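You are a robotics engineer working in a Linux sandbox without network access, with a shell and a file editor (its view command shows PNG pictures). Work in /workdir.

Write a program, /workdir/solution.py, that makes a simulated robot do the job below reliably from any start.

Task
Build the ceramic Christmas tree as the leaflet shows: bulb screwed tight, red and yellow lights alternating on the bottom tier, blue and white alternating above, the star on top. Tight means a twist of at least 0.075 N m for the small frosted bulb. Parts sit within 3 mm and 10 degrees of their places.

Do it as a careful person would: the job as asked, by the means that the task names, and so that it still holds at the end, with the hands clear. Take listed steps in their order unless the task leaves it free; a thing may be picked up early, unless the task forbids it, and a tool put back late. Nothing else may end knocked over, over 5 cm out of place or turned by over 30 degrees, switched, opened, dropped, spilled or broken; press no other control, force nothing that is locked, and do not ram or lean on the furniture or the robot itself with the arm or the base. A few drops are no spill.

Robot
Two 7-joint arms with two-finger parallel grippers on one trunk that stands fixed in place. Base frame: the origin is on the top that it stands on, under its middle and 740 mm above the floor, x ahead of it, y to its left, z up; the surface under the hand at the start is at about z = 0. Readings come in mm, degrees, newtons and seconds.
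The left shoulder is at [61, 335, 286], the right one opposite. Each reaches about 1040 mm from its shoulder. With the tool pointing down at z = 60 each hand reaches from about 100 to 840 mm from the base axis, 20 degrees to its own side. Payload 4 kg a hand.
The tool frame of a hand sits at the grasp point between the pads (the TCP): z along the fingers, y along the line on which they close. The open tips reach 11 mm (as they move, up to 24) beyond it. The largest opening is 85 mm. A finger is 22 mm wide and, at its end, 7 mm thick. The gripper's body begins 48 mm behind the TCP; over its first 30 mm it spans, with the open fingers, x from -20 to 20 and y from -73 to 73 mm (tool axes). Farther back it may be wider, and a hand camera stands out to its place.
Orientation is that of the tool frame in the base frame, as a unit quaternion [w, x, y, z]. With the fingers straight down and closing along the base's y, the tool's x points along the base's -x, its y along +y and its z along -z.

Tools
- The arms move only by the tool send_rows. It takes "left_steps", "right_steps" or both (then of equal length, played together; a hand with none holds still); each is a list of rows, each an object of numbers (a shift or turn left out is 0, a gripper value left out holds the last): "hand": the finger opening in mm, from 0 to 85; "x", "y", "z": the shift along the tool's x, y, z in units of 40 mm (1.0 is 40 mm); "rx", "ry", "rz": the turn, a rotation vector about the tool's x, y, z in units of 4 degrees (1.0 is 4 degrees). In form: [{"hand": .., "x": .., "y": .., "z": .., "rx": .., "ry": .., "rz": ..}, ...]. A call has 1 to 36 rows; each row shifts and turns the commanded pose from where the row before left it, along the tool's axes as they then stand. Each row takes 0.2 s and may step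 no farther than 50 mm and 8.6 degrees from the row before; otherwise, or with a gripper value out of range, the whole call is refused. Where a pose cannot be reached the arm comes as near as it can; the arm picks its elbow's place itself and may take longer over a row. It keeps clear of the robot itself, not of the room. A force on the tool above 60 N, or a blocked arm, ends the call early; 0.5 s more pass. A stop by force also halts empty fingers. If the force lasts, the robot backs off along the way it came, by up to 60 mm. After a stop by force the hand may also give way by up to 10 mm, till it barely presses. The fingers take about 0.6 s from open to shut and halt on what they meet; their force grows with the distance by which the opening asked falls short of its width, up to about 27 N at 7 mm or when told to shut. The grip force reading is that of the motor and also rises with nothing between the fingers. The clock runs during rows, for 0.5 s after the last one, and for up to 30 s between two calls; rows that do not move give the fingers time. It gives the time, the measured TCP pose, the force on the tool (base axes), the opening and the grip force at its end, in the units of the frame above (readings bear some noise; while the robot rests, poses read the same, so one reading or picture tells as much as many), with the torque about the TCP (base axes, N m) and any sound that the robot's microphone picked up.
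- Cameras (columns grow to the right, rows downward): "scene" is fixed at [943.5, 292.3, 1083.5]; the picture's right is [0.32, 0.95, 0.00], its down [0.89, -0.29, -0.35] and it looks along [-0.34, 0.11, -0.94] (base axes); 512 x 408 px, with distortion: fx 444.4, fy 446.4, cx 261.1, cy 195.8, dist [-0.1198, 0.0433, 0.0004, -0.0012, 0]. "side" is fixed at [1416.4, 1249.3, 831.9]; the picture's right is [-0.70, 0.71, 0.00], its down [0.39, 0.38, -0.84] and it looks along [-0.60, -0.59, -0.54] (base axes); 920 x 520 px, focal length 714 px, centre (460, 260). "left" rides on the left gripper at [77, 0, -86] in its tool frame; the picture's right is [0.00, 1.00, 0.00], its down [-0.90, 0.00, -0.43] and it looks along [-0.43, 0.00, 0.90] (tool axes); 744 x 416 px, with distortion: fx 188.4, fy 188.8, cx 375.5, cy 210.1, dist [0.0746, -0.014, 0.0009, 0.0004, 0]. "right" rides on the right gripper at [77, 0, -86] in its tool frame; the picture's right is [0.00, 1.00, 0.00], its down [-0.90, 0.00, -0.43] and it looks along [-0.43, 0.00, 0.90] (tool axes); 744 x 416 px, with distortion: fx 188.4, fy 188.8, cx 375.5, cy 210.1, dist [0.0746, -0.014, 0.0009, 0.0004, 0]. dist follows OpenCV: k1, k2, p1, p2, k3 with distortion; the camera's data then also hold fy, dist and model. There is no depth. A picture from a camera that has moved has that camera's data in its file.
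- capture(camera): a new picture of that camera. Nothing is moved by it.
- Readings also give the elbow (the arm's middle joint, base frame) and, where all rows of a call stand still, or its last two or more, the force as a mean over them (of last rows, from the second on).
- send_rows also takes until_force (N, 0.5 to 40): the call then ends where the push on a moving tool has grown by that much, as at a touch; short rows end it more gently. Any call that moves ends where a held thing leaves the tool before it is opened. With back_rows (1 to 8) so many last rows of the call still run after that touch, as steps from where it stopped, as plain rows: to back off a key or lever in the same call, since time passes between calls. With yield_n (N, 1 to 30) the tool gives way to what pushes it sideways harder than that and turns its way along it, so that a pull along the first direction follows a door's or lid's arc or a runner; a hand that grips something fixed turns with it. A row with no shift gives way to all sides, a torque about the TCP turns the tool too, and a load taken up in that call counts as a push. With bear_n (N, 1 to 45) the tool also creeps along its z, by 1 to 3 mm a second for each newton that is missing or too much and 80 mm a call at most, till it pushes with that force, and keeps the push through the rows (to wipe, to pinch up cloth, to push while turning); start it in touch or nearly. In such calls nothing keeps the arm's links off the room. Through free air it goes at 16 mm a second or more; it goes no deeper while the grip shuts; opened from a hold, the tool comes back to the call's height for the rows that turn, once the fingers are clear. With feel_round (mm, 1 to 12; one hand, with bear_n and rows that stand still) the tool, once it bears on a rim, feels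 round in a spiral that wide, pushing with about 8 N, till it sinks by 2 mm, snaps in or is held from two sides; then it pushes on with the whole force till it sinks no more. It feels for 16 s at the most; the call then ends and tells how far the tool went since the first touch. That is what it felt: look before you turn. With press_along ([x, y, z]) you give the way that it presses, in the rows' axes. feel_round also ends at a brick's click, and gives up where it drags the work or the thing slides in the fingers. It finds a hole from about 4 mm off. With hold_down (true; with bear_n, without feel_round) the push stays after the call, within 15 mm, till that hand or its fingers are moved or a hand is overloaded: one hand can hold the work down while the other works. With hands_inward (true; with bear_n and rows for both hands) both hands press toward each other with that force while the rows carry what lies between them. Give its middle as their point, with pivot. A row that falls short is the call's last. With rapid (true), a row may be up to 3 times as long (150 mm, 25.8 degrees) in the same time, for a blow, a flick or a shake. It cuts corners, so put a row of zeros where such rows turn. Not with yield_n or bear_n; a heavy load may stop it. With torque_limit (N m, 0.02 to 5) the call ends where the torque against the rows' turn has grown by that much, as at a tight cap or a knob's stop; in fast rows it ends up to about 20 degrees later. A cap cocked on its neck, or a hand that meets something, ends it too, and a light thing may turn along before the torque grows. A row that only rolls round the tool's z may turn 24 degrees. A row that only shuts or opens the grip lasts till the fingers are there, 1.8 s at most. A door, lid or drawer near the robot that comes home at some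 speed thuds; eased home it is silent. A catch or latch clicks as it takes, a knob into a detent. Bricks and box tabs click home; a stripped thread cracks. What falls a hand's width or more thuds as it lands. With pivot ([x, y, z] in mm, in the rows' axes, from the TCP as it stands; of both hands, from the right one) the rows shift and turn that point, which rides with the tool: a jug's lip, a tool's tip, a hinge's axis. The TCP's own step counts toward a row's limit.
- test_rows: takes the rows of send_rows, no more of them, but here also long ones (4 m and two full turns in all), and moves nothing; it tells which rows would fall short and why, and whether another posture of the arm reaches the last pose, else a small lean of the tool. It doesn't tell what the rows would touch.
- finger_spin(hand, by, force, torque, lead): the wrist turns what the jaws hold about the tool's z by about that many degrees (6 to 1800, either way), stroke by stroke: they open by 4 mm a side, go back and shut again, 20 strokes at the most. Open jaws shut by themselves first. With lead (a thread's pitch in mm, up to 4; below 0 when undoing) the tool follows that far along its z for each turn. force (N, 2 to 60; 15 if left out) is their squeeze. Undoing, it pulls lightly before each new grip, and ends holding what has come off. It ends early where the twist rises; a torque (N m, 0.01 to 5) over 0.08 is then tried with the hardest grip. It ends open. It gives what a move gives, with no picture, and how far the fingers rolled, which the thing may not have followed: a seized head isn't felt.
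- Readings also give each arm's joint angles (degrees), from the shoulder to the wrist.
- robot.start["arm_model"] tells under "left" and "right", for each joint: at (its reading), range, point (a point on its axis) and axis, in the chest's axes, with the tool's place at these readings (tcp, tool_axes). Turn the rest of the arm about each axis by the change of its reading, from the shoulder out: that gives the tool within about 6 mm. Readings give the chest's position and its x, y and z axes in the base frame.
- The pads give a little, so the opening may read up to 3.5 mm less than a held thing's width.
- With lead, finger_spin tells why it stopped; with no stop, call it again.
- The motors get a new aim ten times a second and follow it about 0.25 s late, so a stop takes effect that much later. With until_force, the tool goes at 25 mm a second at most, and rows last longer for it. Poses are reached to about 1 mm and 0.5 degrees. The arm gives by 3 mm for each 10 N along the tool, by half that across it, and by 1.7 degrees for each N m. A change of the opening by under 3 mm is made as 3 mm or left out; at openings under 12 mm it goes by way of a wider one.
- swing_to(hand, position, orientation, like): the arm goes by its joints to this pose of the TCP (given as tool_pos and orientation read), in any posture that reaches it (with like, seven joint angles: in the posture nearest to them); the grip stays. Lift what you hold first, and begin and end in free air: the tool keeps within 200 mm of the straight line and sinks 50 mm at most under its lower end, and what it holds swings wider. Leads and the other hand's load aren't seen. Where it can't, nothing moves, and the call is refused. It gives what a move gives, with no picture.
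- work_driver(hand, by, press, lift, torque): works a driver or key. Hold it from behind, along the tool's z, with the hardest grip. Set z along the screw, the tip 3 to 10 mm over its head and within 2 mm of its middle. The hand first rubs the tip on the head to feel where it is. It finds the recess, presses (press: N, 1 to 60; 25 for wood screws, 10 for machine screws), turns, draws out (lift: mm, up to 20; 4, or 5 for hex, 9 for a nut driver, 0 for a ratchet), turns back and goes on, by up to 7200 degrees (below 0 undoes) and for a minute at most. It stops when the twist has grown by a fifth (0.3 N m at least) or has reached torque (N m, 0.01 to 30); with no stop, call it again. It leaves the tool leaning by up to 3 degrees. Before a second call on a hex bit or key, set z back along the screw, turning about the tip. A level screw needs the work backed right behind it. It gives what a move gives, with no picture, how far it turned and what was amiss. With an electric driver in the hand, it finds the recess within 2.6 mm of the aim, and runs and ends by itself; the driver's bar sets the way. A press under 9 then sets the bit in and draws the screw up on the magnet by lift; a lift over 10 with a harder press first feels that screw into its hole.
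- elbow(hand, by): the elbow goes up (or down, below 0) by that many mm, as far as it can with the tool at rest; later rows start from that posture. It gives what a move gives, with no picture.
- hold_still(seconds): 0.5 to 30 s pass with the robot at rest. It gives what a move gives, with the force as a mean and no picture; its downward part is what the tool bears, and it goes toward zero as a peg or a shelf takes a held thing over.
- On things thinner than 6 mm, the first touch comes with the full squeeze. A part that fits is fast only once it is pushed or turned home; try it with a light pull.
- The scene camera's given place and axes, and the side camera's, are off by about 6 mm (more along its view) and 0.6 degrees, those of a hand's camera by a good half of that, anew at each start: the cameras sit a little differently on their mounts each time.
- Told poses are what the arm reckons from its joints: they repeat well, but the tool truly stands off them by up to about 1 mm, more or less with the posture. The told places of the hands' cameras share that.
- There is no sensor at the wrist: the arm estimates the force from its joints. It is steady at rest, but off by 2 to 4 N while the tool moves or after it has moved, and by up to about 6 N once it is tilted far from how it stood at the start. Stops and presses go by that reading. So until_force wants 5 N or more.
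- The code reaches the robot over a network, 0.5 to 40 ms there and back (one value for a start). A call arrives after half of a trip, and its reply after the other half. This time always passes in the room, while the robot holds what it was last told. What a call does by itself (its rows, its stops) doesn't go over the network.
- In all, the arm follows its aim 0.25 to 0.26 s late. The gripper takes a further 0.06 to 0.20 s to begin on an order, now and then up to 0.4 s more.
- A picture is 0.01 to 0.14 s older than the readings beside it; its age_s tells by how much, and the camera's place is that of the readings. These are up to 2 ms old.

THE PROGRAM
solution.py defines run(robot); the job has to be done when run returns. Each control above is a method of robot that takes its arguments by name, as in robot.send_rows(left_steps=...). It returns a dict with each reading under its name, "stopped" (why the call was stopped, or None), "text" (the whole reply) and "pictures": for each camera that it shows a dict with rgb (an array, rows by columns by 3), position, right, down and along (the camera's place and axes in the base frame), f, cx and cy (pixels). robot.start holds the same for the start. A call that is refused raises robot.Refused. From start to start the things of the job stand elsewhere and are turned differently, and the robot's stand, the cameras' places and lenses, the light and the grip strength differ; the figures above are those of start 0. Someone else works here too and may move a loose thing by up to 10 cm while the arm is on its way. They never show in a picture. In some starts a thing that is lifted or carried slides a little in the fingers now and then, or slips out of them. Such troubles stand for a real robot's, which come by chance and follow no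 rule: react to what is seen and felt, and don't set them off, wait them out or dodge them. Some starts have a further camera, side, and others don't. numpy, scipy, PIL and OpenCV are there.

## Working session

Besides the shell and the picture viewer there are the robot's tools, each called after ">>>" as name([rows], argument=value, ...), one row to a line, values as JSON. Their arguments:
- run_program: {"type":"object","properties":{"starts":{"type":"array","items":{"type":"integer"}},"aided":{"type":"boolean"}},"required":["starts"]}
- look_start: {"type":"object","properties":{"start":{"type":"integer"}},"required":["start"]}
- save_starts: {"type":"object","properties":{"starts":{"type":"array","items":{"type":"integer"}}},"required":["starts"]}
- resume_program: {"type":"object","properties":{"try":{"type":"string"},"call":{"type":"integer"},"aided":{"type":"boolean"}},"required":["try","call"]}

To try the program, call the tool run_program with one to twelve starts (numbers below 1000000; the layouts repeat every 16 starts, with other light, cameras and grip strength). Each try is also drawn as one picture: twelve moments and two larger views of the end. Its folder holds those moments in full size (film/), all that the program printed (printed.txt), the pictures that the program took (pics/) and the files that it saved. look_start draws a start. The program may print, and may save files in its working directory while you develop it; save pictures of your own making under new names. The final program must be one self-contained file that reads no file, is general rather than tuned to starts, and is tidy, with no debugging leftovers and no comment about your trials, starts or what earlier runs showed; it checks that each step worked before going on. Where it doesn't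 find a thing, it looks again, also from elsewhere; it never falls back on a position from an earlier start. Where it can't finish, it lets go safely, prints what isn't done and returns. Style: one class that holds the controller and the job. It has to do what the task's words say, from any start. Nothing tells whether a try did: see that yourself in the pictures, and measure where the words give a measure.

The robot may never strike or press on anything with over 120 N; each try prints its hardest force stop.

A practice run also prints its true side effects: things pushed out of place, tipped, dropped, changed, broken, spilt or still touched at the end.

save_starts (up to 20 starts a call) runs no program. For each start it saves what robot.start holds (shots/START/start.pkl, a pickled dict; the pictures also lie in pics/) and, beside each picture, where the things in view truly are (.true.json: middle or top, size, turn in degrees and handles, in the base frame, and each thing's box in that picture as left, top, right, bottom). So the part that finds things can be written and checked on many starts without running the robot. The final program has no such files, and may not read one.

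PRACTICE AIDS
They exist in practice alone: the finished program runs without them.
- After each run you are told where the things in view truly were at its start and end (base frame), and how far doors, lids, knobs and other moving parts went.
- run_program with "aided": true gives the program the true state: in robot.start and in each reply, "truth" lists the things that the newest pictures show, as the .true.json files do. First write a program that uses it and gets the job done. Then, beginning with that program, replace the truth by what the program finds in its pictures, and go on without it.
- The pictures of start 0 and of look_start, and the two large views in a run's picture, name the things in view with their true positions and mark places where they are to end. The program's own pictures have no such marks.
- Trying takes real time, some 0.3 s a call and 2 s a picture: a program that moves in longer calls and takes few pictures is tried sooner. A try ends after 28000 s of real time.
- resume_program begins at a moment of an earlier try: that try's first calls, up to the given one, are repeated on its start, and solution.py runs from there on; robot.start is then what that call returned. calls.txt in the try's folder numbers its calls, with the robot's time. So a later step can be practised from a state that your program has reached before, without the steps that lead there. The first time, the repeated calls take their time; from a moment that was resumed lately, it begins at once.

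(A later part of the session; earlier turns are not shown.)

>>> run_program(starts=[44,45,46,47,48,49,50,51], aided=true)

```text
start 44: the program ran to its end; ended at 746 s after 488 calls; force stops 0; side effects: none; picture: runs/022_start44/film.png
truly, at the start (base frame, mm): white tree base middle [519.0, 465.0, 23.0], turned -92.0 degrees; large tree tier middle [596.0, 77.0, 31.0], turned 175.0 degrees; red peg light middle [711.0, 835.0, 18.0], turned -1.0 degrees; yellow peg light middle [676.0, 401.0, 18.0], turned -76.0 degrees; red peg light middle [456.0, 714.0, 18.0], turned 18.0 degrees; yellow peg light middle [726.0, 514.0, 18.0], turned 92.0 degrees; red peg light middle [703.0, 550.0, 18.0], turned 2.0 degrees; yellow peg light middle [670.0, 549.0, 18.0], turned -59.0 degrees; medium tree tier middle [575.0, 283.0, 29.0], turned 178.0 degrees; blue peg light middle [461.0, 635.0, 18.0], turned -40.0 degrees; white peg light middle [681.0, 470.0, 18.0], turned -79.0 degrees; blue peg light middle [442.0, 678.0, 18.0], turned -19.0 degrees; white peg light middle [546.0, 581.0, 18.0], turned 61.0 degrees; blue peg light middle [723.0, 760.0, 18.0], turned -63.0 degrees; white peg light middle [552.0, 819.0, 18.0], turned 175.0 degrees; pointed tree top middle [455.0, 236.0, 31.0], turned -93.0 degrees
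truly, at the end (base frame, mm): white tree base middle [520.0, 463.0, 23.0], turned -106.0 degrees; large tree tier middle [520.0, 462.0, 63.0], turned -165.0 degrees; red peg light middle [451.0, 444.0, 60.0], turned 178.0 degrees; yellow peg light middle [501.0, 394.0, 60.0], turned -92.0 degrees; red peg light middle [570.0, 411.0, 60.0], turned 78.0 degrees; yellow peg light middle [470.0, 512.0, 60.0], turned -87.0 degrees; red peg light middle [539.0, 530.0, 60.0], turned 62.0 degrees; yellow peg light middle [589.0, 480.0, 60.0], turned -164.0 degrees; medium tree tier middle [519.0, 462.0, 107.0], turned -165.0 degrees; blue peg light middle [532.0, 511.0, 106.0], turned -55.0 degrees; white peg light middle [483.0, 498.0, 106.0], turned 11.0 degrees; blue peg light middle [555.0, 426.0, 106.0], turned -155.0 degrees; white peg light middle [568.0, 476.0, 106.0], turned 121.0 degrees; blue peg light middle [470.0, 449.0, 106.0], turned 118.0 degrees; white peg light middle [506.0, 413.0, 106.0], turned 85.0 degrees; pointed tree top middle [520.0, 463.0, 152.0], turned -105.0 degrees
Trouble: the peg was dropped on purpose.
The tree is built.

start 45: the program ran to its end; ended at 815 s after 542 calls; force stops 0; side effects: none; picture: runs/022_start45/film.png
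truly, at the start (base frame, mm): white tree base middle [522.0, 434.0, 23.0], turned -93.0 degrees; large tree tier middle [621.0, 85.0, 31.0], turned 86.0 degrees; red peg light middle [576.0, 831.0, 18.0], turned -79.0 degrees; yellow peg light middle [442.0, 577.0, 18.0], turned -121.0 degrees; red peg light middle [557.0, 537.0, 18.0], turned -4.0 degrees; yellow peg light middle [420.0, 643.0, 18.0], turned 110.0 degrees; red peg light middle [721.0, 465.0, 18.0], turned -8.0 degrees; yellow peg light middle [536.0, 584.0, 18.0], turned 79.0 degrees; medium tree tier middle [624.0, 267.0, 29.0], turned -26.0 degrees; blue peg light middle [708.0, 838.0, 18.0], turned 21.0 degrees; white peg light middle [705.0, 665.0, 18.0], turned 74.0 degrees; blue peg light middle [563.0, 755.0, 18.0], turned -78.0 degrees; white peg light middle [410.0, 545.0, 18.0], turned 126.0 degrees; blue peg light middle [652.0, 521.0, 18.0], turned -39.0 degrees; white peg light middle [687.0, 618.0, 6.0], turned 100.0 degrees; pointed tree top middle [472.0, 281.0, 31.0], turned -44.0 degrees
truly, at the end (base frame, mm): white tree base middle [521.0, 434.0, 23.0], turned -105.0 degrees; large tree tier middle [520.0, 433.0, 63.0], turned 89.0 degrees; red peg light middle [581.0, 397.0, 60.0], turned 176.0 degrees; yellow peg light middle [520.0, 362.0, 60.0], turned -2.0 degrees; red peg light middle [459.0, 398.0, 60.0], turned -35.0 degrees; yellow peg light middle [583.0, 468.0, 60.0], turned 44.0 degrees; red peg light middle [521.0, 504.0, 60.0], turned 52.0 degrees; yellow peg light middle [459.0, 469.0, 60.0], turned 140.0 degrees; medium tree tier middle [522.0, 433.0, 107.0], turned -30.0 degrees; blue peg light middle [478.0, 408.0, 106.0], turned -146.0 degrees;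 white peg light middle [522.0, 382.0, 106.0], turned 14.0 degrees; blue peg light middle [566.0, 407.0, 106.0], turned -124.0 degrees; white peg light middle [478.0, 458.0, 106.0], turned 96.0 degrees; blue peg light middle [522.0, 484.0, 106.0], turned -10.0 degrees; white peg light middle [566.0, 459.0, 106.0], turned -28.0 degrees; pointed tree top middle [523.0, 434.0, 152.0], turned -30.0 degrees
Trouble: the large was dropped on purpose.
Trouble: the peg was dropped on purpose.
The tree is built.

start 46: the program ran to its end; ended at 768 s after 510 calls; force stops 0; side effects: none; picture: runs/022_start46/film.png
truly, at the start (base frame, mm): white tree base middle [479.0, 448.0, 23.0], turned -69.0 degrees; large tree tier middle [536.0, 98.0, 31.0], turned -6.0 degrees; red peg light middle [715.0, 612.0, 18.0], turned -103.0 degrees; yellow peg light middle [735.0, 337.0, 18.0], turned -93.0 degrees; red peg light middle [482.0, 758.0, 18.0], turned -57.0 degrees; yellow peg light middle [458.0, 721.0, 18.0], turned -131.0 degrees; red peg light middle [644.0, 516.0, 18.0], turned -101.0 degrees; yellow peg light middle [692.0, 496.0, 18.0], turned 161.0 degrees; medium tree tier middle [626.0, 288.0, 29.0], turned 93.0 degrees; blue peg light middle [550.0, 756.0, 18.0], turned -112.0 degrees; white peg light middle [672.0, 540.0, 6.0], turned -1.0 degrees; blue peg light middle [579.0, 785.0, 6.0], turned -91.0 degrees; white peg light middle [410.0, 598.0, 18.0], turned 39.0 degrees; blue peg light middle [681.0, 829.0, 18.0], turned -50.0 degrees; white peg light middle [589.0, 540.0, 18.0], turned -160.0 degrees; pointed tree top middle [455.0, 256.0, 31.0], turned 94.0 degrees
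truly, at the end (base frame, mm): white tree base middle [479.0, 449.0, 23.0], turned -83.0 degrees; large tree tier middle [479.0, 449.0, 63.0], turned 16.0 degrees; red peg light middle [462.0, 380.0, 60.0], turned -62.0 degrees; yellow peg light middle [410.0, 429.0, 60.0], turned 28.0 degrees; red peg light middle [428.0, 498.0, 60.0], turned 4.0 degrees; yellow peg light middle [530.0, 400.0, 60.0], turned -116.0 degrees; red peg light middle [546.0, 469.0, 60.0], turned -98.0 degrees; yellow peg light middle [496.0, 518.0, 60.0], turned 147.0 degrees; medium tree tier middle [479.0, 449.0, 107.0], turned 75.0 degrees; blue peg light middle [529.0, 461.0, 106.0], turned -142.0 degrees; white peg light middle [493.0, 498.0, 106.0], turned 25.0 degrees; blue peg light middle [466.0, 399.0, 106.0], turned 91.0 degrees; white peg light middle [430.0, 436.0, 106.0], turned 84.0 degrees; blue peg light middle [444.0, 484.0, 106.0], turned 56.0 degrees; white peg light middle [516.0, 412.0, 106.0], turned 79.0 degrees; pointed tree top middle [479.0, 450.0, 152.0], turned 105.0 degrees
Trouble: the peg was dropped on purpose.
Trouble: the star was dropped on purpose.
Trouble: the star offers no grip.
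Trouble: the star offers no grip.
Trouble: the star offers no grip.
Trouble: the star offers no grip.
Trouble: the star offers no grip.
Trouble: the star offers no grip.
Trouble: the star offers no grip.
Not done: setting on the star, checking the tree.

start 47: the program ran to its end; ended at 716 s after 461 calls; force stops 0; side effects: none; picture: runs/022_start47/film.png
truly, at the start (base frame, mm): white tree base middle [517.0, 467.0, 23.0], turned -90.0 degrees; large tree tier middle [542.0, 97.0, 31.0], turned 145.0 degrees; red peg light middle [541.0, 582.0, 18.0], turned 56.0 degrees; yellow peg light middle [691.0, 508.0, 18.0], turned 150.0 degrees; red peg light middle [431.0, 593.0, 18.0], turned -171.0 degrees; yellow peg light middle [658.0, 835.0, 18.0], turned -22.0 degrees; red peg light middle [481.0, 735.0, 18.0], turned -164.0 degrees; yellow peg light middle [679.0, 473.0, 18.0], turned -88.0 degrees; medium tree tier middle [643.0, 322.0, 29.0], turned 104.0 degrees; blue peg light middle [738.0, 657.0, 18.0], turned -144.0 degrees; white peg light middle [397.0, 511.0, 18.0], turned -101.0 degrees; blue peg light middle [542.0, 839.0, 18.0], turned -101.0 degrees; white peg light middle [581.0, 698.0, 18.0], turned 159.0 degrees; blue peg light middle [624.0, 529.0, 18.0], turned -110.0 degrees; white peg light middle [569.0, 790.0, 18.0], turned 178.0 degrees; pointed tree top middle [457.0, 336.0, 31.0], turned -174.0 degrees
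truly, at the end (base frame, mm): white tree base middle [517.0, 468.0, 23.0], turned -98.0 degrees; large tree tier middle [517.0, 580.0, 56.0], turned 166.0 degrees; red peg light middle [481.0, 580.0, 6.0], turned 90.0 degrees; yellow peg light middle [691.0, 508.0, 18.0], turned 150.0 degrees; red peg light middle [431.0, 593.0, 18.0], turned -171.0 degrees; yellow peg light middle [658.0, 835.0, 18.0], turned -22.0 degrees; red peg light middle [481.0, 735.0, 18.0], turned -164.0 degrees; yellow peg light middle [679.0, 473.0, 18.0], turned -88.0 degrees; medium tree tier middle [643.0, 322.0, 29.0], turned 104.0 degrees; blue peg light middle [738.0, 657.0, 18.0], turned -144.0 degrees; white peg light middle [660.0, 660.0, 29.0], turned 152.0 degrees; blue peg light middle [542.0, 839.0, 18.0], turned -101.0 degrees; white peg light middle [581.0, 698.0, 18.0], turned 159.0 degrees; blue peg light middle [624.0, 529.0, 18.0], turned -110.0 degrees; white peg light middle [569.0, 790.0, 18.0], turned 178.0 degrees; pointed tree top middle [457.0, 336.0, 31.0], turned -174.0 degrees
Trouble: the large was dropped on purpose.
Trouble: the peg offers no grip.
Trouble: a part is not to be seen.
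Trouble: a part is not to be seen.
Trouble: a part is not to be seen.
Trouble: a part is not to be seen.
Trouble: a part is not to be seen.
Trouble: a part is not to be seen.
Not done: setting on the large tier, setting the yellow lights, setting the red lights, setting on the medium tier, setting the white lights, setting the blue lights, setting on the top, setting on the star, checking the tree.

start 48: the program ran to its end; ended at 857 s after 571 calls; force stops 0; side effects: none; picture: runs/022_start48/film.png
truly, at the start (base frame, mm): white tree base middle [532.0, 460.0, 23.0], turned 81.0 degrees; large tree tier middle [551.0, 87.0, 31.0], turned 116.0 degrees; red peg light middle [431.0, 517.0, 18.0], turned -16.0 degrees; yellow peg light middle [615.0, 845.0, 18.0], turned -97.0 degrees; red peg light middle [482.0, 579.0, 18.0], turned -79.0 degrees; yellow peg light middle [711.0, 495.0, 18.0], turned 82.0 degrees; red peg light middle [466.0, 783.0, 18.0], turned 57.0 degrees; yellow peg light middle [690.0, 461.0, 18.0], turned 4.0 degrees; medium tree tier middle [648.0, 283.0, 29.0], turned 106.0 degrees; blue peg light middle [534.0, 358.0, 18.0], turned 169.0 degrees; white peg light middle [473.0, 746.0, 18.0], turned 178.0 degrees; blue peg light middle [713.0, 837.0, 18.0], turned -55.0 degrees; white peg light middle [692.0, 649.0, 18.0], turned 158.0 degrees; blue peg light middle [741.0, 545.0, 18.0], turned -157.0 degrees; white peg light middle [741.0, 454.0, 18.0], turned -99.0 degrees; pointed tree top middle [455.0, 273.0, 31.0], turned 47.0 degrees
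truly, at the end (base frame, mm): white tree base middle [532.0, 461.0, 23.0], turned 73.0 degrees; large tree tier middle [532.0, 460.0, 63.0], turned 120.0 degrees; red peg light middle [461.0, 460.0, 60.0], turned -152.0 degrees; yellow peg light middle [496.0, 399.0, 60.0], turned 67.0 degrees; red peg light middle [568.0, 522.0, 60.0], turned -79.0 degrees; yellow peg light middle [603.0, 460.0, 60.0], turned 142.0 degrees; red peg light middle [567.0, 399.0, 60.0], turned 117.0 degrees; yellow peg light middle [497.0, 522.0, 60.0], turned 35.0 degrees; medium tree tier middle [533.0, 460.0, 107.0], turned 121.0 degrees; blue peg light middle [482.0, 459.0, 106.0], turned -113.0 degrees; white peg light middle [508.0, 415.0, 106.0], turned 119.0 degrees; blue peg light middle [559.0, 416.0, 106.0], turned -160.0 degrees; white peg light middle [507.0, 503.0, 106.0], turned -82.0 degrees; blue peg light middle [558.0, 504.0, 106.0], turned -156.0 degrees; white peg light middle [584.0, 460.0, 106.0], turned -112.0 degrees; pointed tree top middle [532.0, 460.0, 152.0], turned 61.0 degrees
Trouble: the peg was dropped on purpose.
Trouble: the star was dropped on purpose.
Trouble: the star offers no grip.
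Trouble: the star offers no grip.
Trouble: the star offers no grip.
Trouble: the star offers no grip.
Trouble: the star offers no grip.
Trouble: the star offers no grip.
Trouble: the star offers no grip.
Not done: setting on the star, checking the tree.

start 49: the program ran to its end; ended at 770 s after 507 calls; force stops 0; side effects: none; picture: runs/022_start49/film.png
truly, at the start (base frame, mm): white tree base middle [560.0, 461.0, 23.0], turned 96.0 degrees; large tree tier middle [617.0, 107.0, 31.0], turned -88.0 degrees; red peg light middle [465.0, 630.0, 18.0], turned 43.0 degrees; yellow peg light middle [538.0, 805.0, 18.0], turned 15.0 degrees; red peg light middle [650.0, 459.0, 18.0], turned -138.0 degrees; yellow peg light middle [395.0, 511.0, 18.0], turned -179.0 degrees; red peg light middle [574.0, 724.0, 18.0], turned 111.0 degrees; yellow peg light middle [558.0, 564.0, 18.0], turned 171.0 degrees; medium tree tier middle [623.0, 277.0, 29.0], turned 86.0 degrees; blue peg light middle [695.0, 860.0, 18.0], turned 11.0 degrees; white peg light middle [677.0, 549.0, 18.0], turned 69.0 degrees; blue peg light middle [687.0, 588.0, 18.0], turned 141.0 degrees; white peg light middle [693.0, 658.0, 18.0], turned -47.0 degrees; blue peg light middle [719.0, 433.0, 18.0], turned -52.0 degrees; white peg light middle [430.0, 566.0, 18.0], turned 29.0 degrees; pointed tree top middle [460.0, 226.0, 31.0], turned 20.0 degrees
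truly, at the end (base frame, mm): white tree base middle [561.0, 463.0, 23.0], turned 76.0 degrees; large tree tier middle [561.0, 463.0, 63.0], turned -89.0 degrees; red peg light middle [560.0, 534.0, 60.0], turned 45.0 degrees; yellow peg light middle [622.0, 499.0, 60.0], turned 75.0 degrees; red peg light middle [499.0, 427.0, 60.0], turned 150.0 degrees; yellow peg light middle [499.0, 498.0, 60.0], turned 167.0 degrees; red peg light middle [623.0, 428.0, 60.0], turned 96.0 degrees; yellow peg light middle [561.0, 393.0, 60.0], turned -150.0 degrees; medium tree tier middle [562.0, 462.0, 107.0], turned 90.0 degrees; blue peg light middle [517.0, 437.0, 106.0], turned -152.0 degrees; white peg light middle [606.0, 488.0, 106.0], turned 8.0 degrees; blue peg light middle [607.0, 437.0, 106.0], turned 127.0 degrees; white peg light middle [562.0, 412.0, 106.0], turned -137.0 degrees; blue peg light middle [562.0, 513.0, 106.0], turned -51.0 degrees; white peg light middle [518.0, 488.0, 106.0], turned 89.0 degrees; pointed tree top middle [561.0, 464.0, 152.0], turned 30.0 degrees
Trouble: the peg was dropped on purpose.
Trouble: the star was dropped on purpose.
The tree is built.

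start 50: the program ran to its end; ended at 923 s after 593 calls; force stops 0; side effects: none; picture: runs/022_start50/film.png
truly, at the start (base frame, mm): white tree base middle [537.0, 458.0, 23.0], turned 90.0 degrees; large tree tier middle [530.0, 114.0, 31.0], turned 86.0 degrees; red peg light middle [502.0, 576.0, 18.0], turned -61.0 degrees; yellow peg light middle [568.0, 665.0, 18.0], turned 71.0 degrees; red peg light middle [435.0, 510.0, 18.0], turned -68.0 degrees; yellow peg light middle [457.0, 662.0, 18.0], turned -145.0 degrees; red peg light middle [425.0, 627.0, 18.0], turned -91.0 degrees; yellow peg light middle [454.0, 558.0, 18.0], turned -152.0 degrees; medium tree tier middle [617.0, 297.0, 29.0], turned 77.0 degrees; blue peg light middle [705.0, 429.0, 18.0], turned -159.0 degrees; white peg light middle [734.0, 366.0, 18.0], turned 26.0 degrees; blue peg light middle [704.0, 602.0, 18.0], turned 146.0 degrees; white peg light middle [688.0, 483.0, 18.0], turned -145.0 degrees; blue peg light middle [621.0, 545.0, 18.0], turned -33.0 degrees; white peg light middle [621.0, 832.0, 18.0], turned 49.0 degrees; pointed tree top middle [469.0, 306.0, 31.0], turned 126.0 degrees
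truly, at the end (base frame, mm): white tree base middle [537.0, 458.0, 23.0], turned 87.0 degrees; large tree tier middle [535.0, 554.0, 51.0], turned 104.0 degrees; red peg light middle [430.0, 587.0, 6.0], turned 12.0 degrees; yellow peg light middle [568.0, 665.0, 18.0], turned 71.0 degrees; red peg light middle [435.0, 510.0, 18.0], turned -68.0 degrees; yellow peg light middle [457.0, 662.0, 18.0], turned -145.0 degrees; red peg light middle [425.0, 627.0, 18.0], turned -91.0 degrees; yellow peg light middle [671.0, 388.0, 6.0], turned -150.0 degrees; medium tree tier middle [617.0, 297.0, 29.0], turned 77.0 degrees; blue peg light middle [705.0, 429.0, 18.0], turned -159.0 degrees; white peg light middle [734.0, 366.0, 18.0], turned 26.0 degrees; blue peg light middle [704.0, 602.0, 18.0], turned 146.0 degrees; white peg light middle [688.0, 483.0, 18.0], turned -145.0 degrees; blue peg light middle [621.0, 545.0, 18.0], turned -33.0 degrees; white peg light middle [621.0, 832.0, 18.0], turned 49.0 degrees; pointed tree top middle [469.0, 306.0, 31.0], turned 126.0 degrees
Trouble: the large was dropped on purpose.
Trouble: the peg isn't where it was.
Trouble: the peg offers no grip.
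Trouble: a part is not to be seen.
Trouble: a part is not to be seen.
Trouble: a part is not to be seen.
Trouble: a part is not to be seen.
Trouble: a part is not to be seen.
Trouble: a part is not to be seen.
Trouble: a part is not to be seen.
Trouble: a part is not to be seen.
Not done: setting on the large tier, setting the yellow lights, setting the red lights, setting on the medium tier, setting the white lights, setting the blue lights, setting on the top, setting on the star, checking the tree.

start 51: the program ran to its end; ended at 773 s after 519 calls; force stops 0; side effects: none; picture: runs/022_start51/film.png
truly, at the start (base frame, mm): white tree base middle [483.0, 439.0, 23.0], turned -87.0 degrees; large tree tier middle [566.0, 63.0, 31.0], turned 3.0 degrees; red peg light middle [677.0, 808.0, 18.0], turned 163.0 degrees; yellow peg light middle [626.0, 823.0, 18.0], turned 138.0 degrees; red peg light middle [648.0, 421.0, 18.0], turned 153.0 degrees; yellow peg light middle [667.0, 537.0, 18.0], turned 149.0 degrees; red peg light middle [727.0, 648.0, 6.0], turned -71.0 degrees; yellow peg light middle [583.0, 766.0, 18.0], turned -16.0 degrees; medium tree tier middle [634.0, 264.0, 29.0], turned 92.0 degrees; blue peg light middle [425.0, 526.0, 18.0], turned -41.0 degrees; white peg light middle [743.0, 824.0, 18.0], turned -9.0 degrees; blue peg light middle [591.0, 633.0, 18.0], turned 106.0 degrees; white peg light middle [587.0, 593.0, 18.0], turned -14.0 degrees; blue peg light middle [584.0, 733.0, 18.0], turned 159.0 degrees; white peg light middle [427.0, 717.0, 18.0], turned -68.0 degrees; pointed tree top middle [488.0, 296.0, 31.0], turned 89.0 degrees
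truly, at the end (base frame, mm): white tree base middle [483.0, 440.0, 23.0], turned -94.0 degrees; large tree tier middle [484.0, 441.0, 63.0], turned -29.0 degrees; red peg light middle [422.0, 475.0, 60.0], turned -105.0 degrees; yellow peg light middle [423.0, 404.0, 60.0], turned -85.0 degrees; red peg light middle [545.0, 477.0, 60.0], turned 153.0 degrees; yellow peg light middle [483.0, 512.0, 60.0], turned 135.0 degrees; red peg light middle [485.0, 370.0, 60.0], turned -112.0 degrees; yellow peg light middle [546.0, 406.0, 60.0], turned -45.0 degrees; medium tree tier middle [484.0, 442.0, 107.0], turned 93.0 degrees; blue peg light middle [527.0, 469.0, 106.0], turned -103.0 degrees; white peg light middle [529.0, 418.0, 106.0], turned -68.0 degrees; blue peg light middle [439.0, 465.0, 106.0], turned 94.0 degrees; white peg light middle [441.0, 414.0, 106.0], turned 20.0 degrees; blue peg light middle [486.0, 391.0, 106.0], turned -109.0 degrees; white peg light middle [481.0, 493.0, 106.0], turned -82.0 degrees; pointed tree top middle [484.0, 441.0, 152.0], turned 93.0 degrees
Trouble: the peg was dropped on purpose.
The tree is built.
```

```bash
cd /workdir; for s in 46 48 49; do echo == $s; grep -A14 "DROP star" runs/022_start$s/log.txt | cut -c1-220; done; for s in 47 50; do echo == $s; grep -A25 "DROP large" runs/022_start$s/log.txt | cut -c1-220; done; cat dev/off.py; cat dev/w12.py
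```

```text
== 46
[702|461] DROP star [516.2 585.2 148.3]
[703|462] TROUBLE the star was dropped on purpose [ 516.1  585.1  201.5 -274.1   -0.2    0.3] j [-28.  34.   3.  80.  -2.  66. 125.]
[708|468] STOCK 3 missing [] cpu 3 ['star [503.  586.1   7.4] 0.96']
[708|468] TROUBLE the star offers no grip [ 491.6  597.7  164.8 -274.1   -0.1   -7.9] j [-36.  38.  -0.  81.  -6.  67. 132.]
[717|475] STOCK 3 missing [] cpu 3 ['star [503.1 585.7   6.4] 0.97']
[717|475] TROUBLE the star offers no grip [ 478.   598.6  163.4 -274.1    0.    -7.8] j [-37.  36.  -1.  83.  -6.  66. 133.]
[726|482] STOCK 3 missing [] cpu 2 ['star [503.1 585.7   6.1] 0.96']
[726|482] TROUBLE the star offers no grip [ 478.   597.2  163.8 -274.    -0.2   -7.9] j [-38.  36.  -2.  83.  -6.  66. 133.]
[735|489] STOCK 3 missing [] cpu 2 ['star [503.  585.5   4.9] 0.96']
[735|489] TROUBLE the star offers no grip [ 477.9  597.5  163.3 -274.1    0.4   -7.6] j [-37.  36.  -2.  83.  -5.  66. 132.]
[743|496] STOCK 3 missing [] cpu 2 ['star [503.2 585.7   7.5] 0.96']
[743|496] TROUBLE the star offers no grip [ 477.5  597.8  163.2 -274.1    0.2   -7.6] j [-38.  36.  -3.  83.  -5.  66. 132.]
[754|503] STOCK 3 missing [] cpu 2 ['star [503.2 585.8   6.1] 0.96']
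[754|503] TROUBLE the star offers no grip [ 478.2  598.2  164.8 -274.1    0.1   -8. ] j [-38.  36.  -2.  83.  -5.  66. 132.]
[763|510] STOCK 3 missing [] cpu 3 ['star [503.1 585.7   6.6] 0.96']
== 48
[728|464] DROP star [542.2 632.  100.2]
[730|465] TROUBLE the star was dropped on purpose [542.4 632.3 153.7 -86.4  -0.2  -0.3] j [-23.  43.  18.  73. -13.  66. -53.]
[735|472] STOCK 3 missing [] cpu 3 ['star [607.6 513.8   7. ] 0.97']
[735|472] TROUBLE the star offers no grip [516.  515.9 163.7 -86.5  -0.1  -8.4] j [ -2.  32.  23.  93.  -5.  54. -69.]
[748|483] STOCK 3 missing [] cpu 1 ['star [607.1 513.7   9.7] 0.94']
[748|483] TROUBLE the star offers no grip [582.  398.1 164.1 -86.4  -0.1  -8. ] j [  9.  37.  21.  83.  -5.  61. -84.]
[758|492] STOCK 3 missing [] cpu 2 ['star [607.4 514.    9.7] 0.92']
[758|492] TROUBLE the star offers no grip [581.  398.  163.9 -86.4   0.   -7.9] j [ 10.  37.  21.  83.  -6.  61. -83.]
[768|501] STOCK 3 missing [] cpu 2 ['star [607.3 513.8   9.4] 0.92']
[768|501] TROUBLE the star offers no grip [581.4 398.2 164.1 -86.4  -0.4  -8.1] j [  9.  38.  20.  83.  -5.  62. -84.]
[778|510] STOCK 3 missing [] cpu 2 ['star [607.4 513.9   9.6] 0.94']
[778|510] TROUBLE the star offers no grip [581.  398.  164.1 -86.5   0.1  -7.9] j [ 10.  37.  21.  84.  -5.  61. -84.]
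[788|519] STOCK 3 missing [('star', None)] cpu 2 []
[841|563] STOCK 11 missing [] cpu 5 ['star [607.8 514.2   4.4] 0.95']
[841|563] TROUBLE the star offers no grip [ 534.6  716.5  164.7 -239.9    0.    -8.2] j [-53.  52. -24.  56.  11.  76.  95.]
== 49
[706|456] DROP star [524.3 700.1  23. ]
[707|457] TROUBLE the star was dropped on purpose [524.1 701.4  77.7 -89.4   0.2   0. ] j [-38.  51.   1.  71.  -0.  58. -52.]
[716|465] STOCK 3 missing [] cpu 2 ['star [524.3 701.4  10. ] 0.99']
[716|465] PICK star [524.3 701.4  10. ]  pose [524. 701.  64.  90.   0.  -0.] cost 1.0 open 27.8
[728|471]   v84 refit star seen 1.00/2.2 d [-0.6 -1.9  0. ] [ 0.   0.  -1.4] 
[738|479]   v85 held star seen 0.97/1.8 d [-0.1 -0.3  1. ] [ 0.1  0.1 -1.6]  w 12.9
[738|479]   v85 refit large seen 1.00/2.2 d [ 0.5  0.5 -0.2] [0.  0.  0.3] err [-0.1  1.5 -0.7] truetilt 0
[738|479]   v85 refit medium seen 0.98/2.1 d [-0.7 -0.3  0.5] [ 0.   0.  -0.2] err [-0.1  1.4  0.2] truetilt 0
[738|479]   v85 refit top seen 0.87/1.8 d [ 0.3 -0.7 -0.5] [ 0.   0.  -0.1] err [0.3 0.2 0.4] truetilt 0
[740|480]   insert top [561. 463. 226.  88.   0.   0.] j [-28.  33. -23.  74.  13.  75.  97.]
[744|482]     poke at [-0.  -0.2 -1.5] False
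[747|485]   v86 confirm star seen 1.00/2.5 d [ 0.  -0.4  0. ] 
[750|488]   v87 confirm yellowpeg seen 1.00/2.2 d [ 0.1 -0.2  0. ] err [ 0.   1.7 -0.2] truetilt 0
[750|488]   v87 confirm whitepeg seen 0.88/3.0 d [-0.2  0.2  0. ] err [-0.   1.   0.2] truetilt 0
[751|490]   v88 confirm redpeg seen 1.00/2.5 d [ 0.  -0.3  0. ] err [ 0.2  1.5 -0.2] truetilt 0
== 47
[301|150] DROP large [515.4 577.5 106.1]
[302|151] TROUBLE the large was dropped on purpose [ 515.7  577.7  174.5 -269.8    0.2    0.3] j [-35.  36. -11.  82.   8.  63. 112.]
[308|158] STOCK 3 missing [('large', None)] cpu 3 []
[362|200] STOCK 11 missing [('large', None)] cpu 3 []
[362|200] TROUBLE the peg offers no grip [ 554.2  707.6  164.1 -240.    -0.    -8.1] j [-48.  52. -16.  54.   5.  76.  96.]
[377|207] STOCK 3 missing [('large', None)] cpu 3 ['redpeg [619.8 861.2   0. ] 0.83']
[430|249] STOCK 11 missing [('large', None)] cpu 4 []
[430|249] TROUBLE a part is not to be seen [ 566.   713.2  163.6 -239.9    0.1   -7.9] j [-45.  53. -10.  50.  -0.  78.  99.]
[488|292] STOCK 11 missing [('large', None)] cpu 3 []
[488|292] TROUBLE a part is not to be seen [ 543.5  756.5  165.2 -240.    -0.1   -7.8] j [-45.  55.   2.  45.  -9.  82. 107.]
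[544|334] STOCK 11 missing [('large', None)] cpu 3 []
[544|334] TROUBLE a part is not to be seen [ 565.6  705.1  163.6 -240.2    0.1   -8.1] j [-47.  53. -17.  51.   5.  78.  96.]
[599|377] STOCK 11 missing [('large', None)] cpu 3 []
[599|377] TROUBLE a part is not to be seen [ 551.7  695.   164.1 -240.     0.1   -7.9] j [-54.  53. -32.  57.  18.  76.  88.]
[654|420] STOCK 11 missing [('large', None)] cpu 3 []
[654|420] TROUBLE a part is not to be seen [ 566.7  731.   164.7 -240.2   -0.1   -8.2] j [-45.  55.  -8.  45.  -2.  81. 101.]
[709|461] STOCK 11 missing [('large', None)] cpu 4 []
[709|461] TROUBLE a part is not to be seen [ 543.5  729.   164.2 -239.9    0.1   -7.7] j [-48.  52. -11.  52.   1.  78. 100.]
[716|462] END cpu 106
== 50
[262|122] DROP large [535.7 531.4 105.5]
[264|123] TROUBLE the large was dropped on purpose [ 536.   530.8  172.6 -271.6    0.4   -0.1] j [-37.  38. -24.  82.  16.  64. 102.]
[270|130] STOCK 3 missing [('large', None)] cpu 3 []
[325|172] STOCK 11 missing [('large', None)] cpu 2 []
[325|172] PICK yellowpeg [453.9 557.8   0. ]  pose [447. 560.  40. 165.   0.  -0.] cost 5.1 open 24.4
[342|175]   v37 refit yellowpeg seen 0.46/0.7 d [0. 0. 0.] [0. 0. 0.] err [28.9  1.8 12. ] truetilt 90
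[342|175] TROUBLE the peg isn't where it was [ 446.6  559.7   95.4 -195.1    0.    -0. ] j [-32.  34.  -2. 103.   1.  43.  45.]
[350|184] STOCK 3 missing [('large', None)] cpu 3 ['yellowpeg [442.8 558.7   6.2] 1.00']
[403|225] STOCK 11 missing [('large', None)] cpu 3 []
[403|225] TROUBLE the peg offers no grip [ 535.1  711.3  164.1 -240.2   -0.1   -8.2] j [-59.  55. -40.  57.  24.  77.  87.]
[421|232] STOCK 3 missing [('large', None)] cpu 3 ['redpeg [433.7 568.5   6.2] 1.00']
[473|273] STOCK 11 missing [('large', None)] cpu 3 []
[473|273] PICK yellowpeg [442.8 558.7   6.2] lying pose [425. 556.  28.   9.   0. -25.] cost 11.7 open 19.4
[493|280]   v66 refit yellowpeg seen 1.00/2.7 d [-0.1 -0.5 -0. ] [ 0.  -0.  -0.9] err [-0.1 -0.1  0.2] truetilt 90
[506|289]   v67 held yellowpeg seen 0.99/2.0 d [-0.7 -0.3 -0.5] [ 0.   0.2 -0. ] err [-0.2 -0.9 -0.2] truetilt 90 w 12.5
[506|289]   insert None [671. 389.  28. -60.  -0. -25.] j [   7.   68.    8.   45.   13.   82. -126.]
[509|291]     poke at [-0.2 -0.1 -0.1] True
[512|294]   v68 refit yellowpeg seen 1.00/2.6 d [-0.8 -0.3  0. ] [ 0. -0. -0.] err [-0.3 -0.8  0.2] truetilt 90
[512|294] TROUBLE a part is not to be seen [670.4 389.5  73.4 -60.1  -0.5 -24.8] j [   7.   65.    9.   44.   13.   84. -125.]
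[568|339] STOCK 11 missing [('large', None)] cpu 3 []
[568|339] TROUBLE a part is not to be seen [ 561.9  698.1  164.2 -270.1   -0.2   -7.8] j [-49.  57. -28.  47.  16.  84. 120.]
[628|383] STOCK 11 missing [('large', None)] cpu 3 []
[628|383] TROUBLE a part is not to be seen [ 556.5  686.2  164.4 -239.8   -0.    -7.9] j [-49.  51. -22.  58.   9.  74.  92.]
[685|426] STOCK 11 missing [('large', None)] cpu 5 []
[685|426] TROUBLE a part is not to be seen [ 555.   712.7  164.5 -240.2    0.    -7.7] j [-48.  52. -15.  53.   5.  77.  97.]
[743|468] STOCK 11 missing [('large', None)] cpu 4 []
import sys,pickle,numpy as np,cv2,glob,time
from scipy.spatial.transform import Rotation as Rot
np.set_printoptions(suppress=True,precision=2,linewidth=200)
exec(''.join(open(f).read() for f in sorted(glob.glob('/workdir/src/[a-y]_*.py'))),globals())
def blank():
    b=TreeBuilder.__new__(TreeBuilder); b.mount=np.zeros(6); b.grey=np.array([150,135,120.]); b.random=np.random.default_rng(0); b.held=None; b.things=[]; b.shoulder=np.array([61,335,286.]); b.pose=np.array([550,500,200,-180,0,0.]); b.opening=85; b.barred=[]; b.ghosts=[]; b.adrift=False; b.troubles=0; return b
def vw(b,f):
    p=pickle.load(open(f,'rb')); q=p['left_orientation']
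    v=b.as_view(p,Record(p=np.array(p['left_tool_pos']),R=Rot.from_quat(q[1:]+q[:1]).as_matrix()),p['left_gripper_width']); return v
def truth(V):
    T={}
    for v in V:
        for t in v.picture['truth']: T[(t['name'],tuple(t['centre']))]=t
    return list(T.values())
def draw(b,v,things,sc=3,box=None,mask=False):
    im=(255*(v.picture['rgb'][...,::-1]/255)**.8).astype(np.uint8)
    if mask: im[v.free==0,2]=im[v.free==0,2]//2+70
    im=cv2.resize(im,None,fx=sc,fy=sc,interpolation=cv2.INTER_CUBIC)
    for t in things:
        for _,name,P,st in b.edges(t,[v],1):
            uv=(b.project(v,b.on(t,P))+.5)*sc-.5
            for a in uv: cv2.circle(im,(int(round(a[0])),int(round(a[1]))),0 if sc<4 else 1,(255,0,255) if t.colour!='red' else (255,255,0),-1)
    if box is not None: im=im[box[1]*sc:box[3]*sc,box[0]*sc:box[2]*sc]
    return im
def around(b,v,t,half,sc):
    u,w=b.project(v,b.on(t,[0,0,20])).round().astype(int); u=np.clip(u,half,744-half);w=np.clip(w,half,416-half)
    return draw(b,v,[t],sc,(u-half,w-half,u+half,w+half))
def sheet(ims,cols,out='/workdir/v/a.png'):
    h=max(i.shape[0] for i in ims);w=max(i.shape[1] for i in ims)
    W=np.zeros((h*-(-len(ims)//cols),w*cols,3),np.uint8)
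    for k,i in enumerate(ims): W[h*(k//cols):h*(k//cols)+i.shape[0],w*(k%cols):w*(k%cols)+i.shape[1]]=i
    cv2.imwrite(out,W)
def load(f):
    d=pickle.load(open(f,'rb')); b=blank(); b.mount,b.grey,b.things,b.held,b.hold,b.pose,b.opening=d['mount'],d['grey'],d['things'],d['held'],d['hold'],d['pose'],d['opening']
    p=dict(d['picture']); p['rgb']=cv2.imdecode(p['rgb'],1); v=b.as_view(p,d['tool'],d['opening']); v.truth=d['truth']; v.call=d['call']
    return b,v
def nearest(b,v,kinds=('peg',)):
    if b.held: return b.held
    return min([t for t in b.things if t.kind in kinds],key=lambda t:np.linalg.norm(t.p[:2]-v.tool.p[:2]))
exec(open('/workdir/dev/off.py').read())
ims=[]
for a in sys.argv[1:]:
    r,s,n,kind=a.split(':')
    b,v=load(f'runs/{r}_start{s}/v{int(n):03d}.pkl')
    ts=[t for t in b.things if t.kind in kind.split(',') or t.colour==kind] if kind!='all' else b.things
    im=draw(b,v,ts,2,(172,8,572,408)); cv2.putText(im,a,(5,25),0,.8,(0,255,255),2); ims.append(im)
sheet(ims,2)
```

View /workdir/runs/022_start47/film.png

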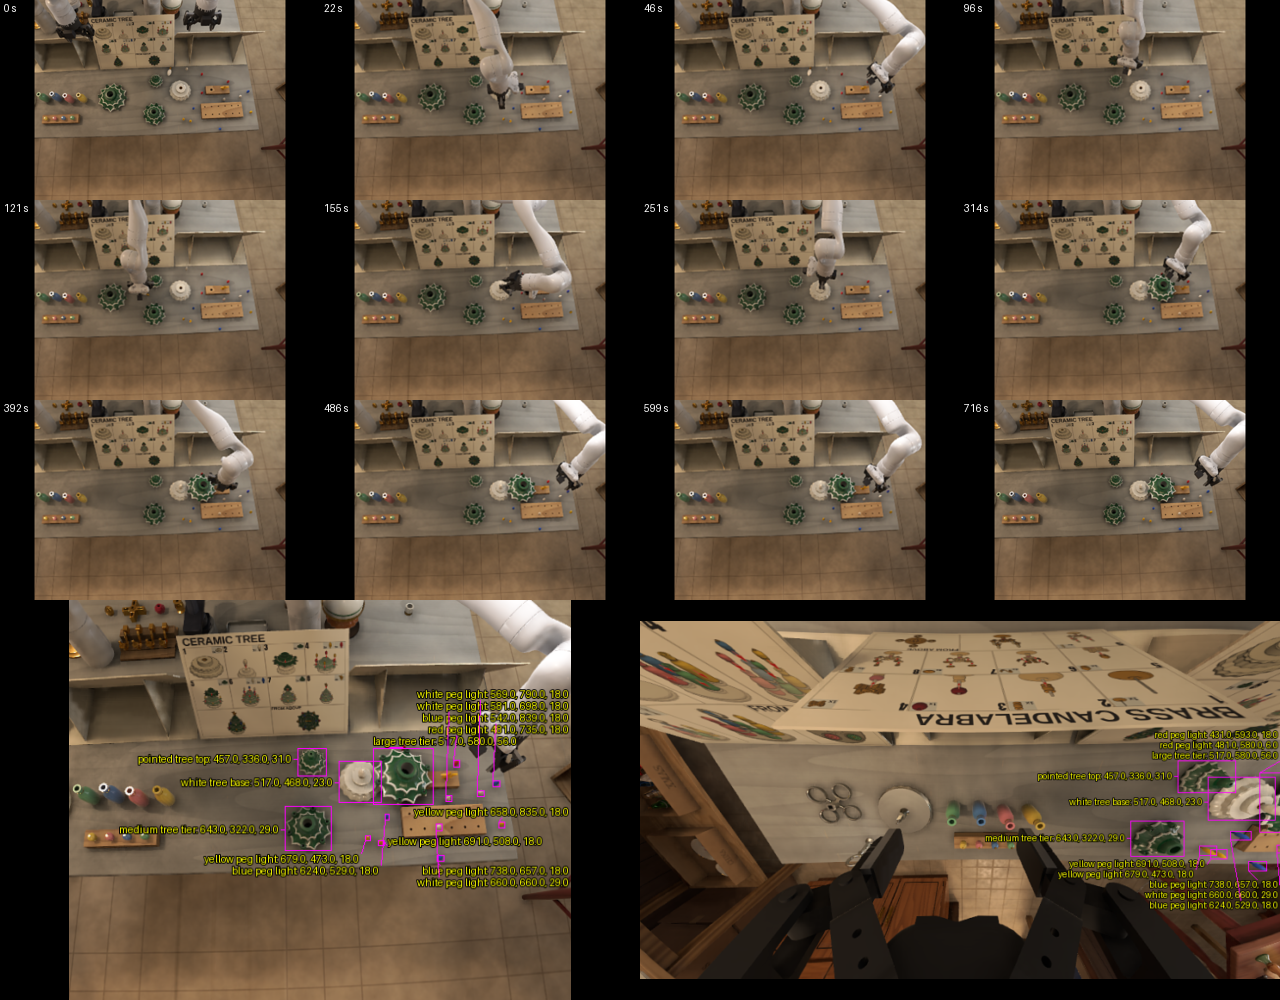

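```bash
cd /workdir; grep -l "slipped out" runs/*/log.txt | while read f; do echo "== $f"; grep -B3 -A4 "slipped out" $f | cut -c1-200; done
```

```text
== runs/014_start6/log.txt
[554|296]   v86 refit bluepeg seen 1.00/2.2 d [-0.2 -0.3  0. ] [0. 0. 0.] err [-0.2 -0.3  0. ] truetilt 0
[563|301] STOP stopped in row 9 (left hand): the held thing left the tool; the commanded pose is now the measured one [-0.1, 1.2, 0.6] [ 483.7  685.6  148.5 -128.7    0.4  -14.3]
[563|301] SOUND heard: thud
[563|301] TROUBLE the peg slipped out of the fingers [ 483.7  685.6  148.5 -128.7    0.4  -14.3]
[570|309] STOCK 3 missing [('top', None)] cpu 2 ['bluepeg [489.6 716.6   6.2] 1.00']
[603|331] STOCK 14 missing [] cpu 2 ['top [469.  249.3   0. ] 0.94']
[603|331] PICK bluepeg [711.2 850.5   0. ]  pose [ 706.  847.   40. -150.    0.  -32.] cost 6.0 open 24.4
[611|333]   v101 refit bluepeg seen 1.00/2.4 d [-0.3 -0.2  0. ] [0. 0. 0.] err [-0.2  0.3  0. ] truetilt 0
== runs/018_start8/log.txt
[598|344] PICK top [489.4 290.    0. ]  pose [489. 290.  70. 149.   0.  -0.] cost 0.0 open 37.6
[602|348]   v72 refit top seen 0.94/2.2 d [0.3 0.1 0.1] [ 0.   0.  -0.1] err [ 0.7 -0.9  0.1] truetilt 0
[608|352] STOP stopped in row 5 (left hand): the held thing left the tool; the commanded pose is now the measured one [1.1, -0.2, -1.9] [ 489.6  290.    87.9 -211.1    0.1   -0. ]
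[609|353] TROUBLE the top slipped out of the fingers [ 489.6  290.    87.8 -211.1    0.1   -0. ] j [ -4.  34. -13. 106.  11.  41.  16.]
[617|363] STOCK 3 missing [] cpu 2 ['top [489.4 290.1   0. ] 0.93']
[617|363] PICK top [489.4 290.1   0. ]  pose [489. 290.  70. 164.   0.  -0.] cost 0.2 open 37.6
[621|365]   v76 refit top seen 0.92/2.1 d [ 0.  -0.1 -0.1] [ 0.   0.  -0.1] err [ 0.5 -0.1 -0.1] truetilt 0
[631|372]   v77 held top seen 0.94/2.5 d [-0.1  0.7 -0.3] [ 0.2  0.3 -0.4] err [ 0.8 -0.4  0.1] truetilt 0 w 17.3
== runs/019_start13/log.txt
[478|282] STOCK 3 missing [] cpu 2 []
[486|283] STOP stopped in row 25 (left hand): the held thing left the tool; the commanded pose is now the measured one [-2.2, -0.2, 1.1] [526.7 655.1 165.3 -67.8   0.1  -8.2]
[486|283] SOUND heard: thud
[487|284] TROUBLE the peg slipped out of the fingers [526.6 655.2 165.2 -67.8   0.1  -8.2] j [-12.  44.  36.  75. -18.  65. -66.]
[491|290] STOCK 3 missing [] cpu 1 ['whitepeg [486.2 581.    6.2] 1.00']
[527|317] STOCK 11 missing [] cpu 3 []
[527|317] TROUBLE the tree is not to be seen [ 562.7  691.4  164.1 -269.9    0.2   -8.1] j [-42.  54.  -9.  48.   1.  83. 126.]
[569|344] STOCK 11 missing [] cpu 3 []
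== runs/019_start18/log.txt
[385|203] PICK medium [617.2 296.3   0. ]  pose [ 617.  296.   68. -133.    0.   -0.] cost 0.3 open 58.8
[387|205]   v44 refit medium seen 0.79/1.7 d [-0.3 -0.4 -0.1] [ 0.   0.  -0.1] err [-0.1 -1.1 -0.1] truetilt 0
[395|210] STOP stopped in row 4 (left hand): the held thing left the tool; the commanded pose is now the measured one [-0.5, 0.6, 3.5] [ 616.   295.9  170.5 -133.3    0.1    0. ]
[396|211] TROUBLE the medium slipped out of the fingers [ 616.2  295.7  170.3 -133.3    0.2   -0.1] j [ 11.  40.  14.  75. -10.  66. -43.]
[402|218] STOCK 3 missing [] cpu 3 ['medium [613.7 295.4   0. ] 0.95']
[402|218] PICK medium [613.7 295.4   0. ]  pose [ 614.  295.   68. -130.    0.   -0.] cost 0.3 open 58.8
[407|220]   v48 refit medium seen 0.78/1.7 d [-0.3 -0.3 -0.1] [ 0.   0.  -0.1] err [ 0.4 -0.8 -0.1] truetilt 0
[411|222]     feel short [ 0.3  1.9 -0.3] [-0.6, 1.6, 2.7] False
== runs/019_start4/log.txt
[277|132] PICK large [498.8  64.3   0. ]  pose [499.  64.  68. 130.   0.  -0.] cost 0.0 open 72
[283|135]   v31 refit large seen 0.85/2.1 d [ 0.  -0.1  0. ] [ 0.   0.  -0.2] err [ 0.8  1.3 -0.5] truetilt 0
[291|140] STOP stopped in row 4 (left hand): the held thing left the tool; the commanded pose is now the measured one [0.1, -1.1, -0.5] [ 497.5   64.7  172.8 -229.4   -0.3   -0. ]
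[292|141] TROUBLE the large slipped out of the fingers [ 497.5   64.3  172.8 -229.4   -0.3   -0. ] j [ 20.  36. -18.  84.  12.  62.   8.]
[298|148] STOCK 3 missing [] cpu 4 ['large [499.4  64.3  -0. ] 0.91']
[298|148] PICK large [499.4  64.3  -0. ]  pose [499.  64.  68. 130.   0.  -0.] cost 0.1 open 72
[303|150]   v35 refit large seen 0.84/2.1 d [-0.1 -0.   0. ] [ 0.   0.  -0.1] err [ 0.3  0.3 -0.5] truetilt 0
[316|158]   v36 held large seen 0.76/2.0 d [-0.5 -0.4  0.8] [ 0.1 -0.1 -0.1] err [-0.4  0.8 -0.4] truetilt 0 w 49.9
== runs/020_start13/log.txt
[614|380] PICK top [471.4 280.5   0. ]  pose [ 471.  280.   70. -149.    0.   -0.] cost 0.2 open 37.6
[617|383]   v69 refit top seen 0.92/2.1 d [-0.   0.4  0. ] [0. 0. 0.] err [-0.6 -0.1  0. ] truetilt 0
[625|388] STOP stopped in row 4 (left hand): the held thing left the tool; the commanded pose is now the measured one [-1.8, 1.0, -0.7] [ 472.4  281.4  200.4 -149.     0.2   -0.4]
[626|389] TROUBLE the top slipped out of the fingers [ 472.4  281.3  200.2 -149.     0.2   -0.3] j [-12.  23. -25. 101.  11.  58. -49.]
[630|395] STOCK 3 missing [] cpu 1 ['top [457.8 302.7   0. ] 0.93']
[630|395] PICK top [457.8 302.7   0. ]  pose [ 458.  303.   70. -154.    0.   -0.] cost 0.2 open 37.6
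[633|397]   v73 refit top seen 0.93/2.1 d [-0.   0.3  0. ] [0.  0.  0.1] err [-0.3  0.9  0. ] truetilt 0
[643|404]   v74 held top seen 0.94/2.5 d [ 0.7 -0.1 -0.3] [0.1 0.2 0.1] err [-0.2 -0.1  0.8] truetilt 0 w 17.3
```

```bash
cd /workdir; export OMP_NUM_THREADS=1; ls runs/022_start46/v*.pkl | tail -1; ls runs/022_start48/v*.pkl | tail -1; cat dev/t9.py | head -30; cat dev/t11.py
```

```text
runs/022_start46/v098.pkl
runs/022_start48/v112.pkl
exec(open('/workdir/dev/off.py').read())
rng=np.random.default_rng(1)
from collections import Counter
C=Counter()
for s in map(int,sys.argv[1:]):
    b=blank(); b.mount,b.grey,F=pickle.load(open(f'data/found{s}.pkl','rb')); b.things=F
    for t in F: t.level=0 if not t.seat else 10
    base=b.one('base'); b.settle(b.one('bulb'),b.stack_seats('bulb')[0],0); b.settle(b.one('large'),b.stack_seats('large')[0],0)
    for peg in b.all_of('peg'):
        if not b.upright(peg) or np.linalg.norm(peg.p-base.p)<112: continue
        old=dict(vars(peg))
        for k in range(50):
            h=rng.uniform(0,360); mid=old['p']+b.turn('z',h)[:,0]*21+np.r_[rng.normal(0,12,2),0]
            new=b.laid('peg',mid,h+rng.normal(0,30),peg.colour)
            others=[t for t in F if t is not peg and t.kind!='large' and t.kind!='bulb']
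            if not any(b.covered(b.on(new,a*UP),others,r) for a,r in BALLS['peg']) and b.over_table(mid): break
        vars(peg).update(vars(new))
        t0=time.time()
        plans=((t,seats,b.plan(t,seats)) for t,seats in b.moves([peg],b.socket_seats('red')) if seats)
        t,seats,plan=next((e for e in plans if e[2]),(None,)*3)
        what='none' if not plan else ('other' if t is not peg else (seats[0].host.kind if seats[0].host else f'lay{plan.width}'))
        C[what]+=1
        if not plan: print(s,mid.round(),round(b.heading(new.R[:,2])),[(o.kind,round(b.gaps(b.on(new,20*UP),b.prisms(o))[0].min())) for o in F if o is not peg and b.covered(b.on(new,20*UP),[o],30)],f'{time.time()-t0:.0f}s',flush=True)
        vars(peg).update(old)
print(C)
exec(open('/workdir/dev/off.py').read())
run,lo,hi,kind=sys.argv[1],int(sys.argv[2]),int(sys.argv[3]),sys.argv[4]
L=[load(f'runs/{run}/v{n:03d}.pkl') for n in range(lo,hi+1)]
b=L[0][0]; V=[v for _,v in L]
orig=b.best_fit; F=[]
def spy(*a,**k):
    t=orig(*a,**k); F.append(t); print(t.kind,t.p,t.R[:,2],t.R[2],round(t.seen,2),round(t.sharp,2)); return t
b.best_fit=spy
b.take_stock(V); print(b.missing())
for t in F: print('  final',t.p,t.R[2],round(t.seen,2),round(t.sharp,2))
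t=max(F,key=lambda t:t.sharp)
sheet([around(b,v,t,40,5) for v in b.close_views(t,V)],4)
```

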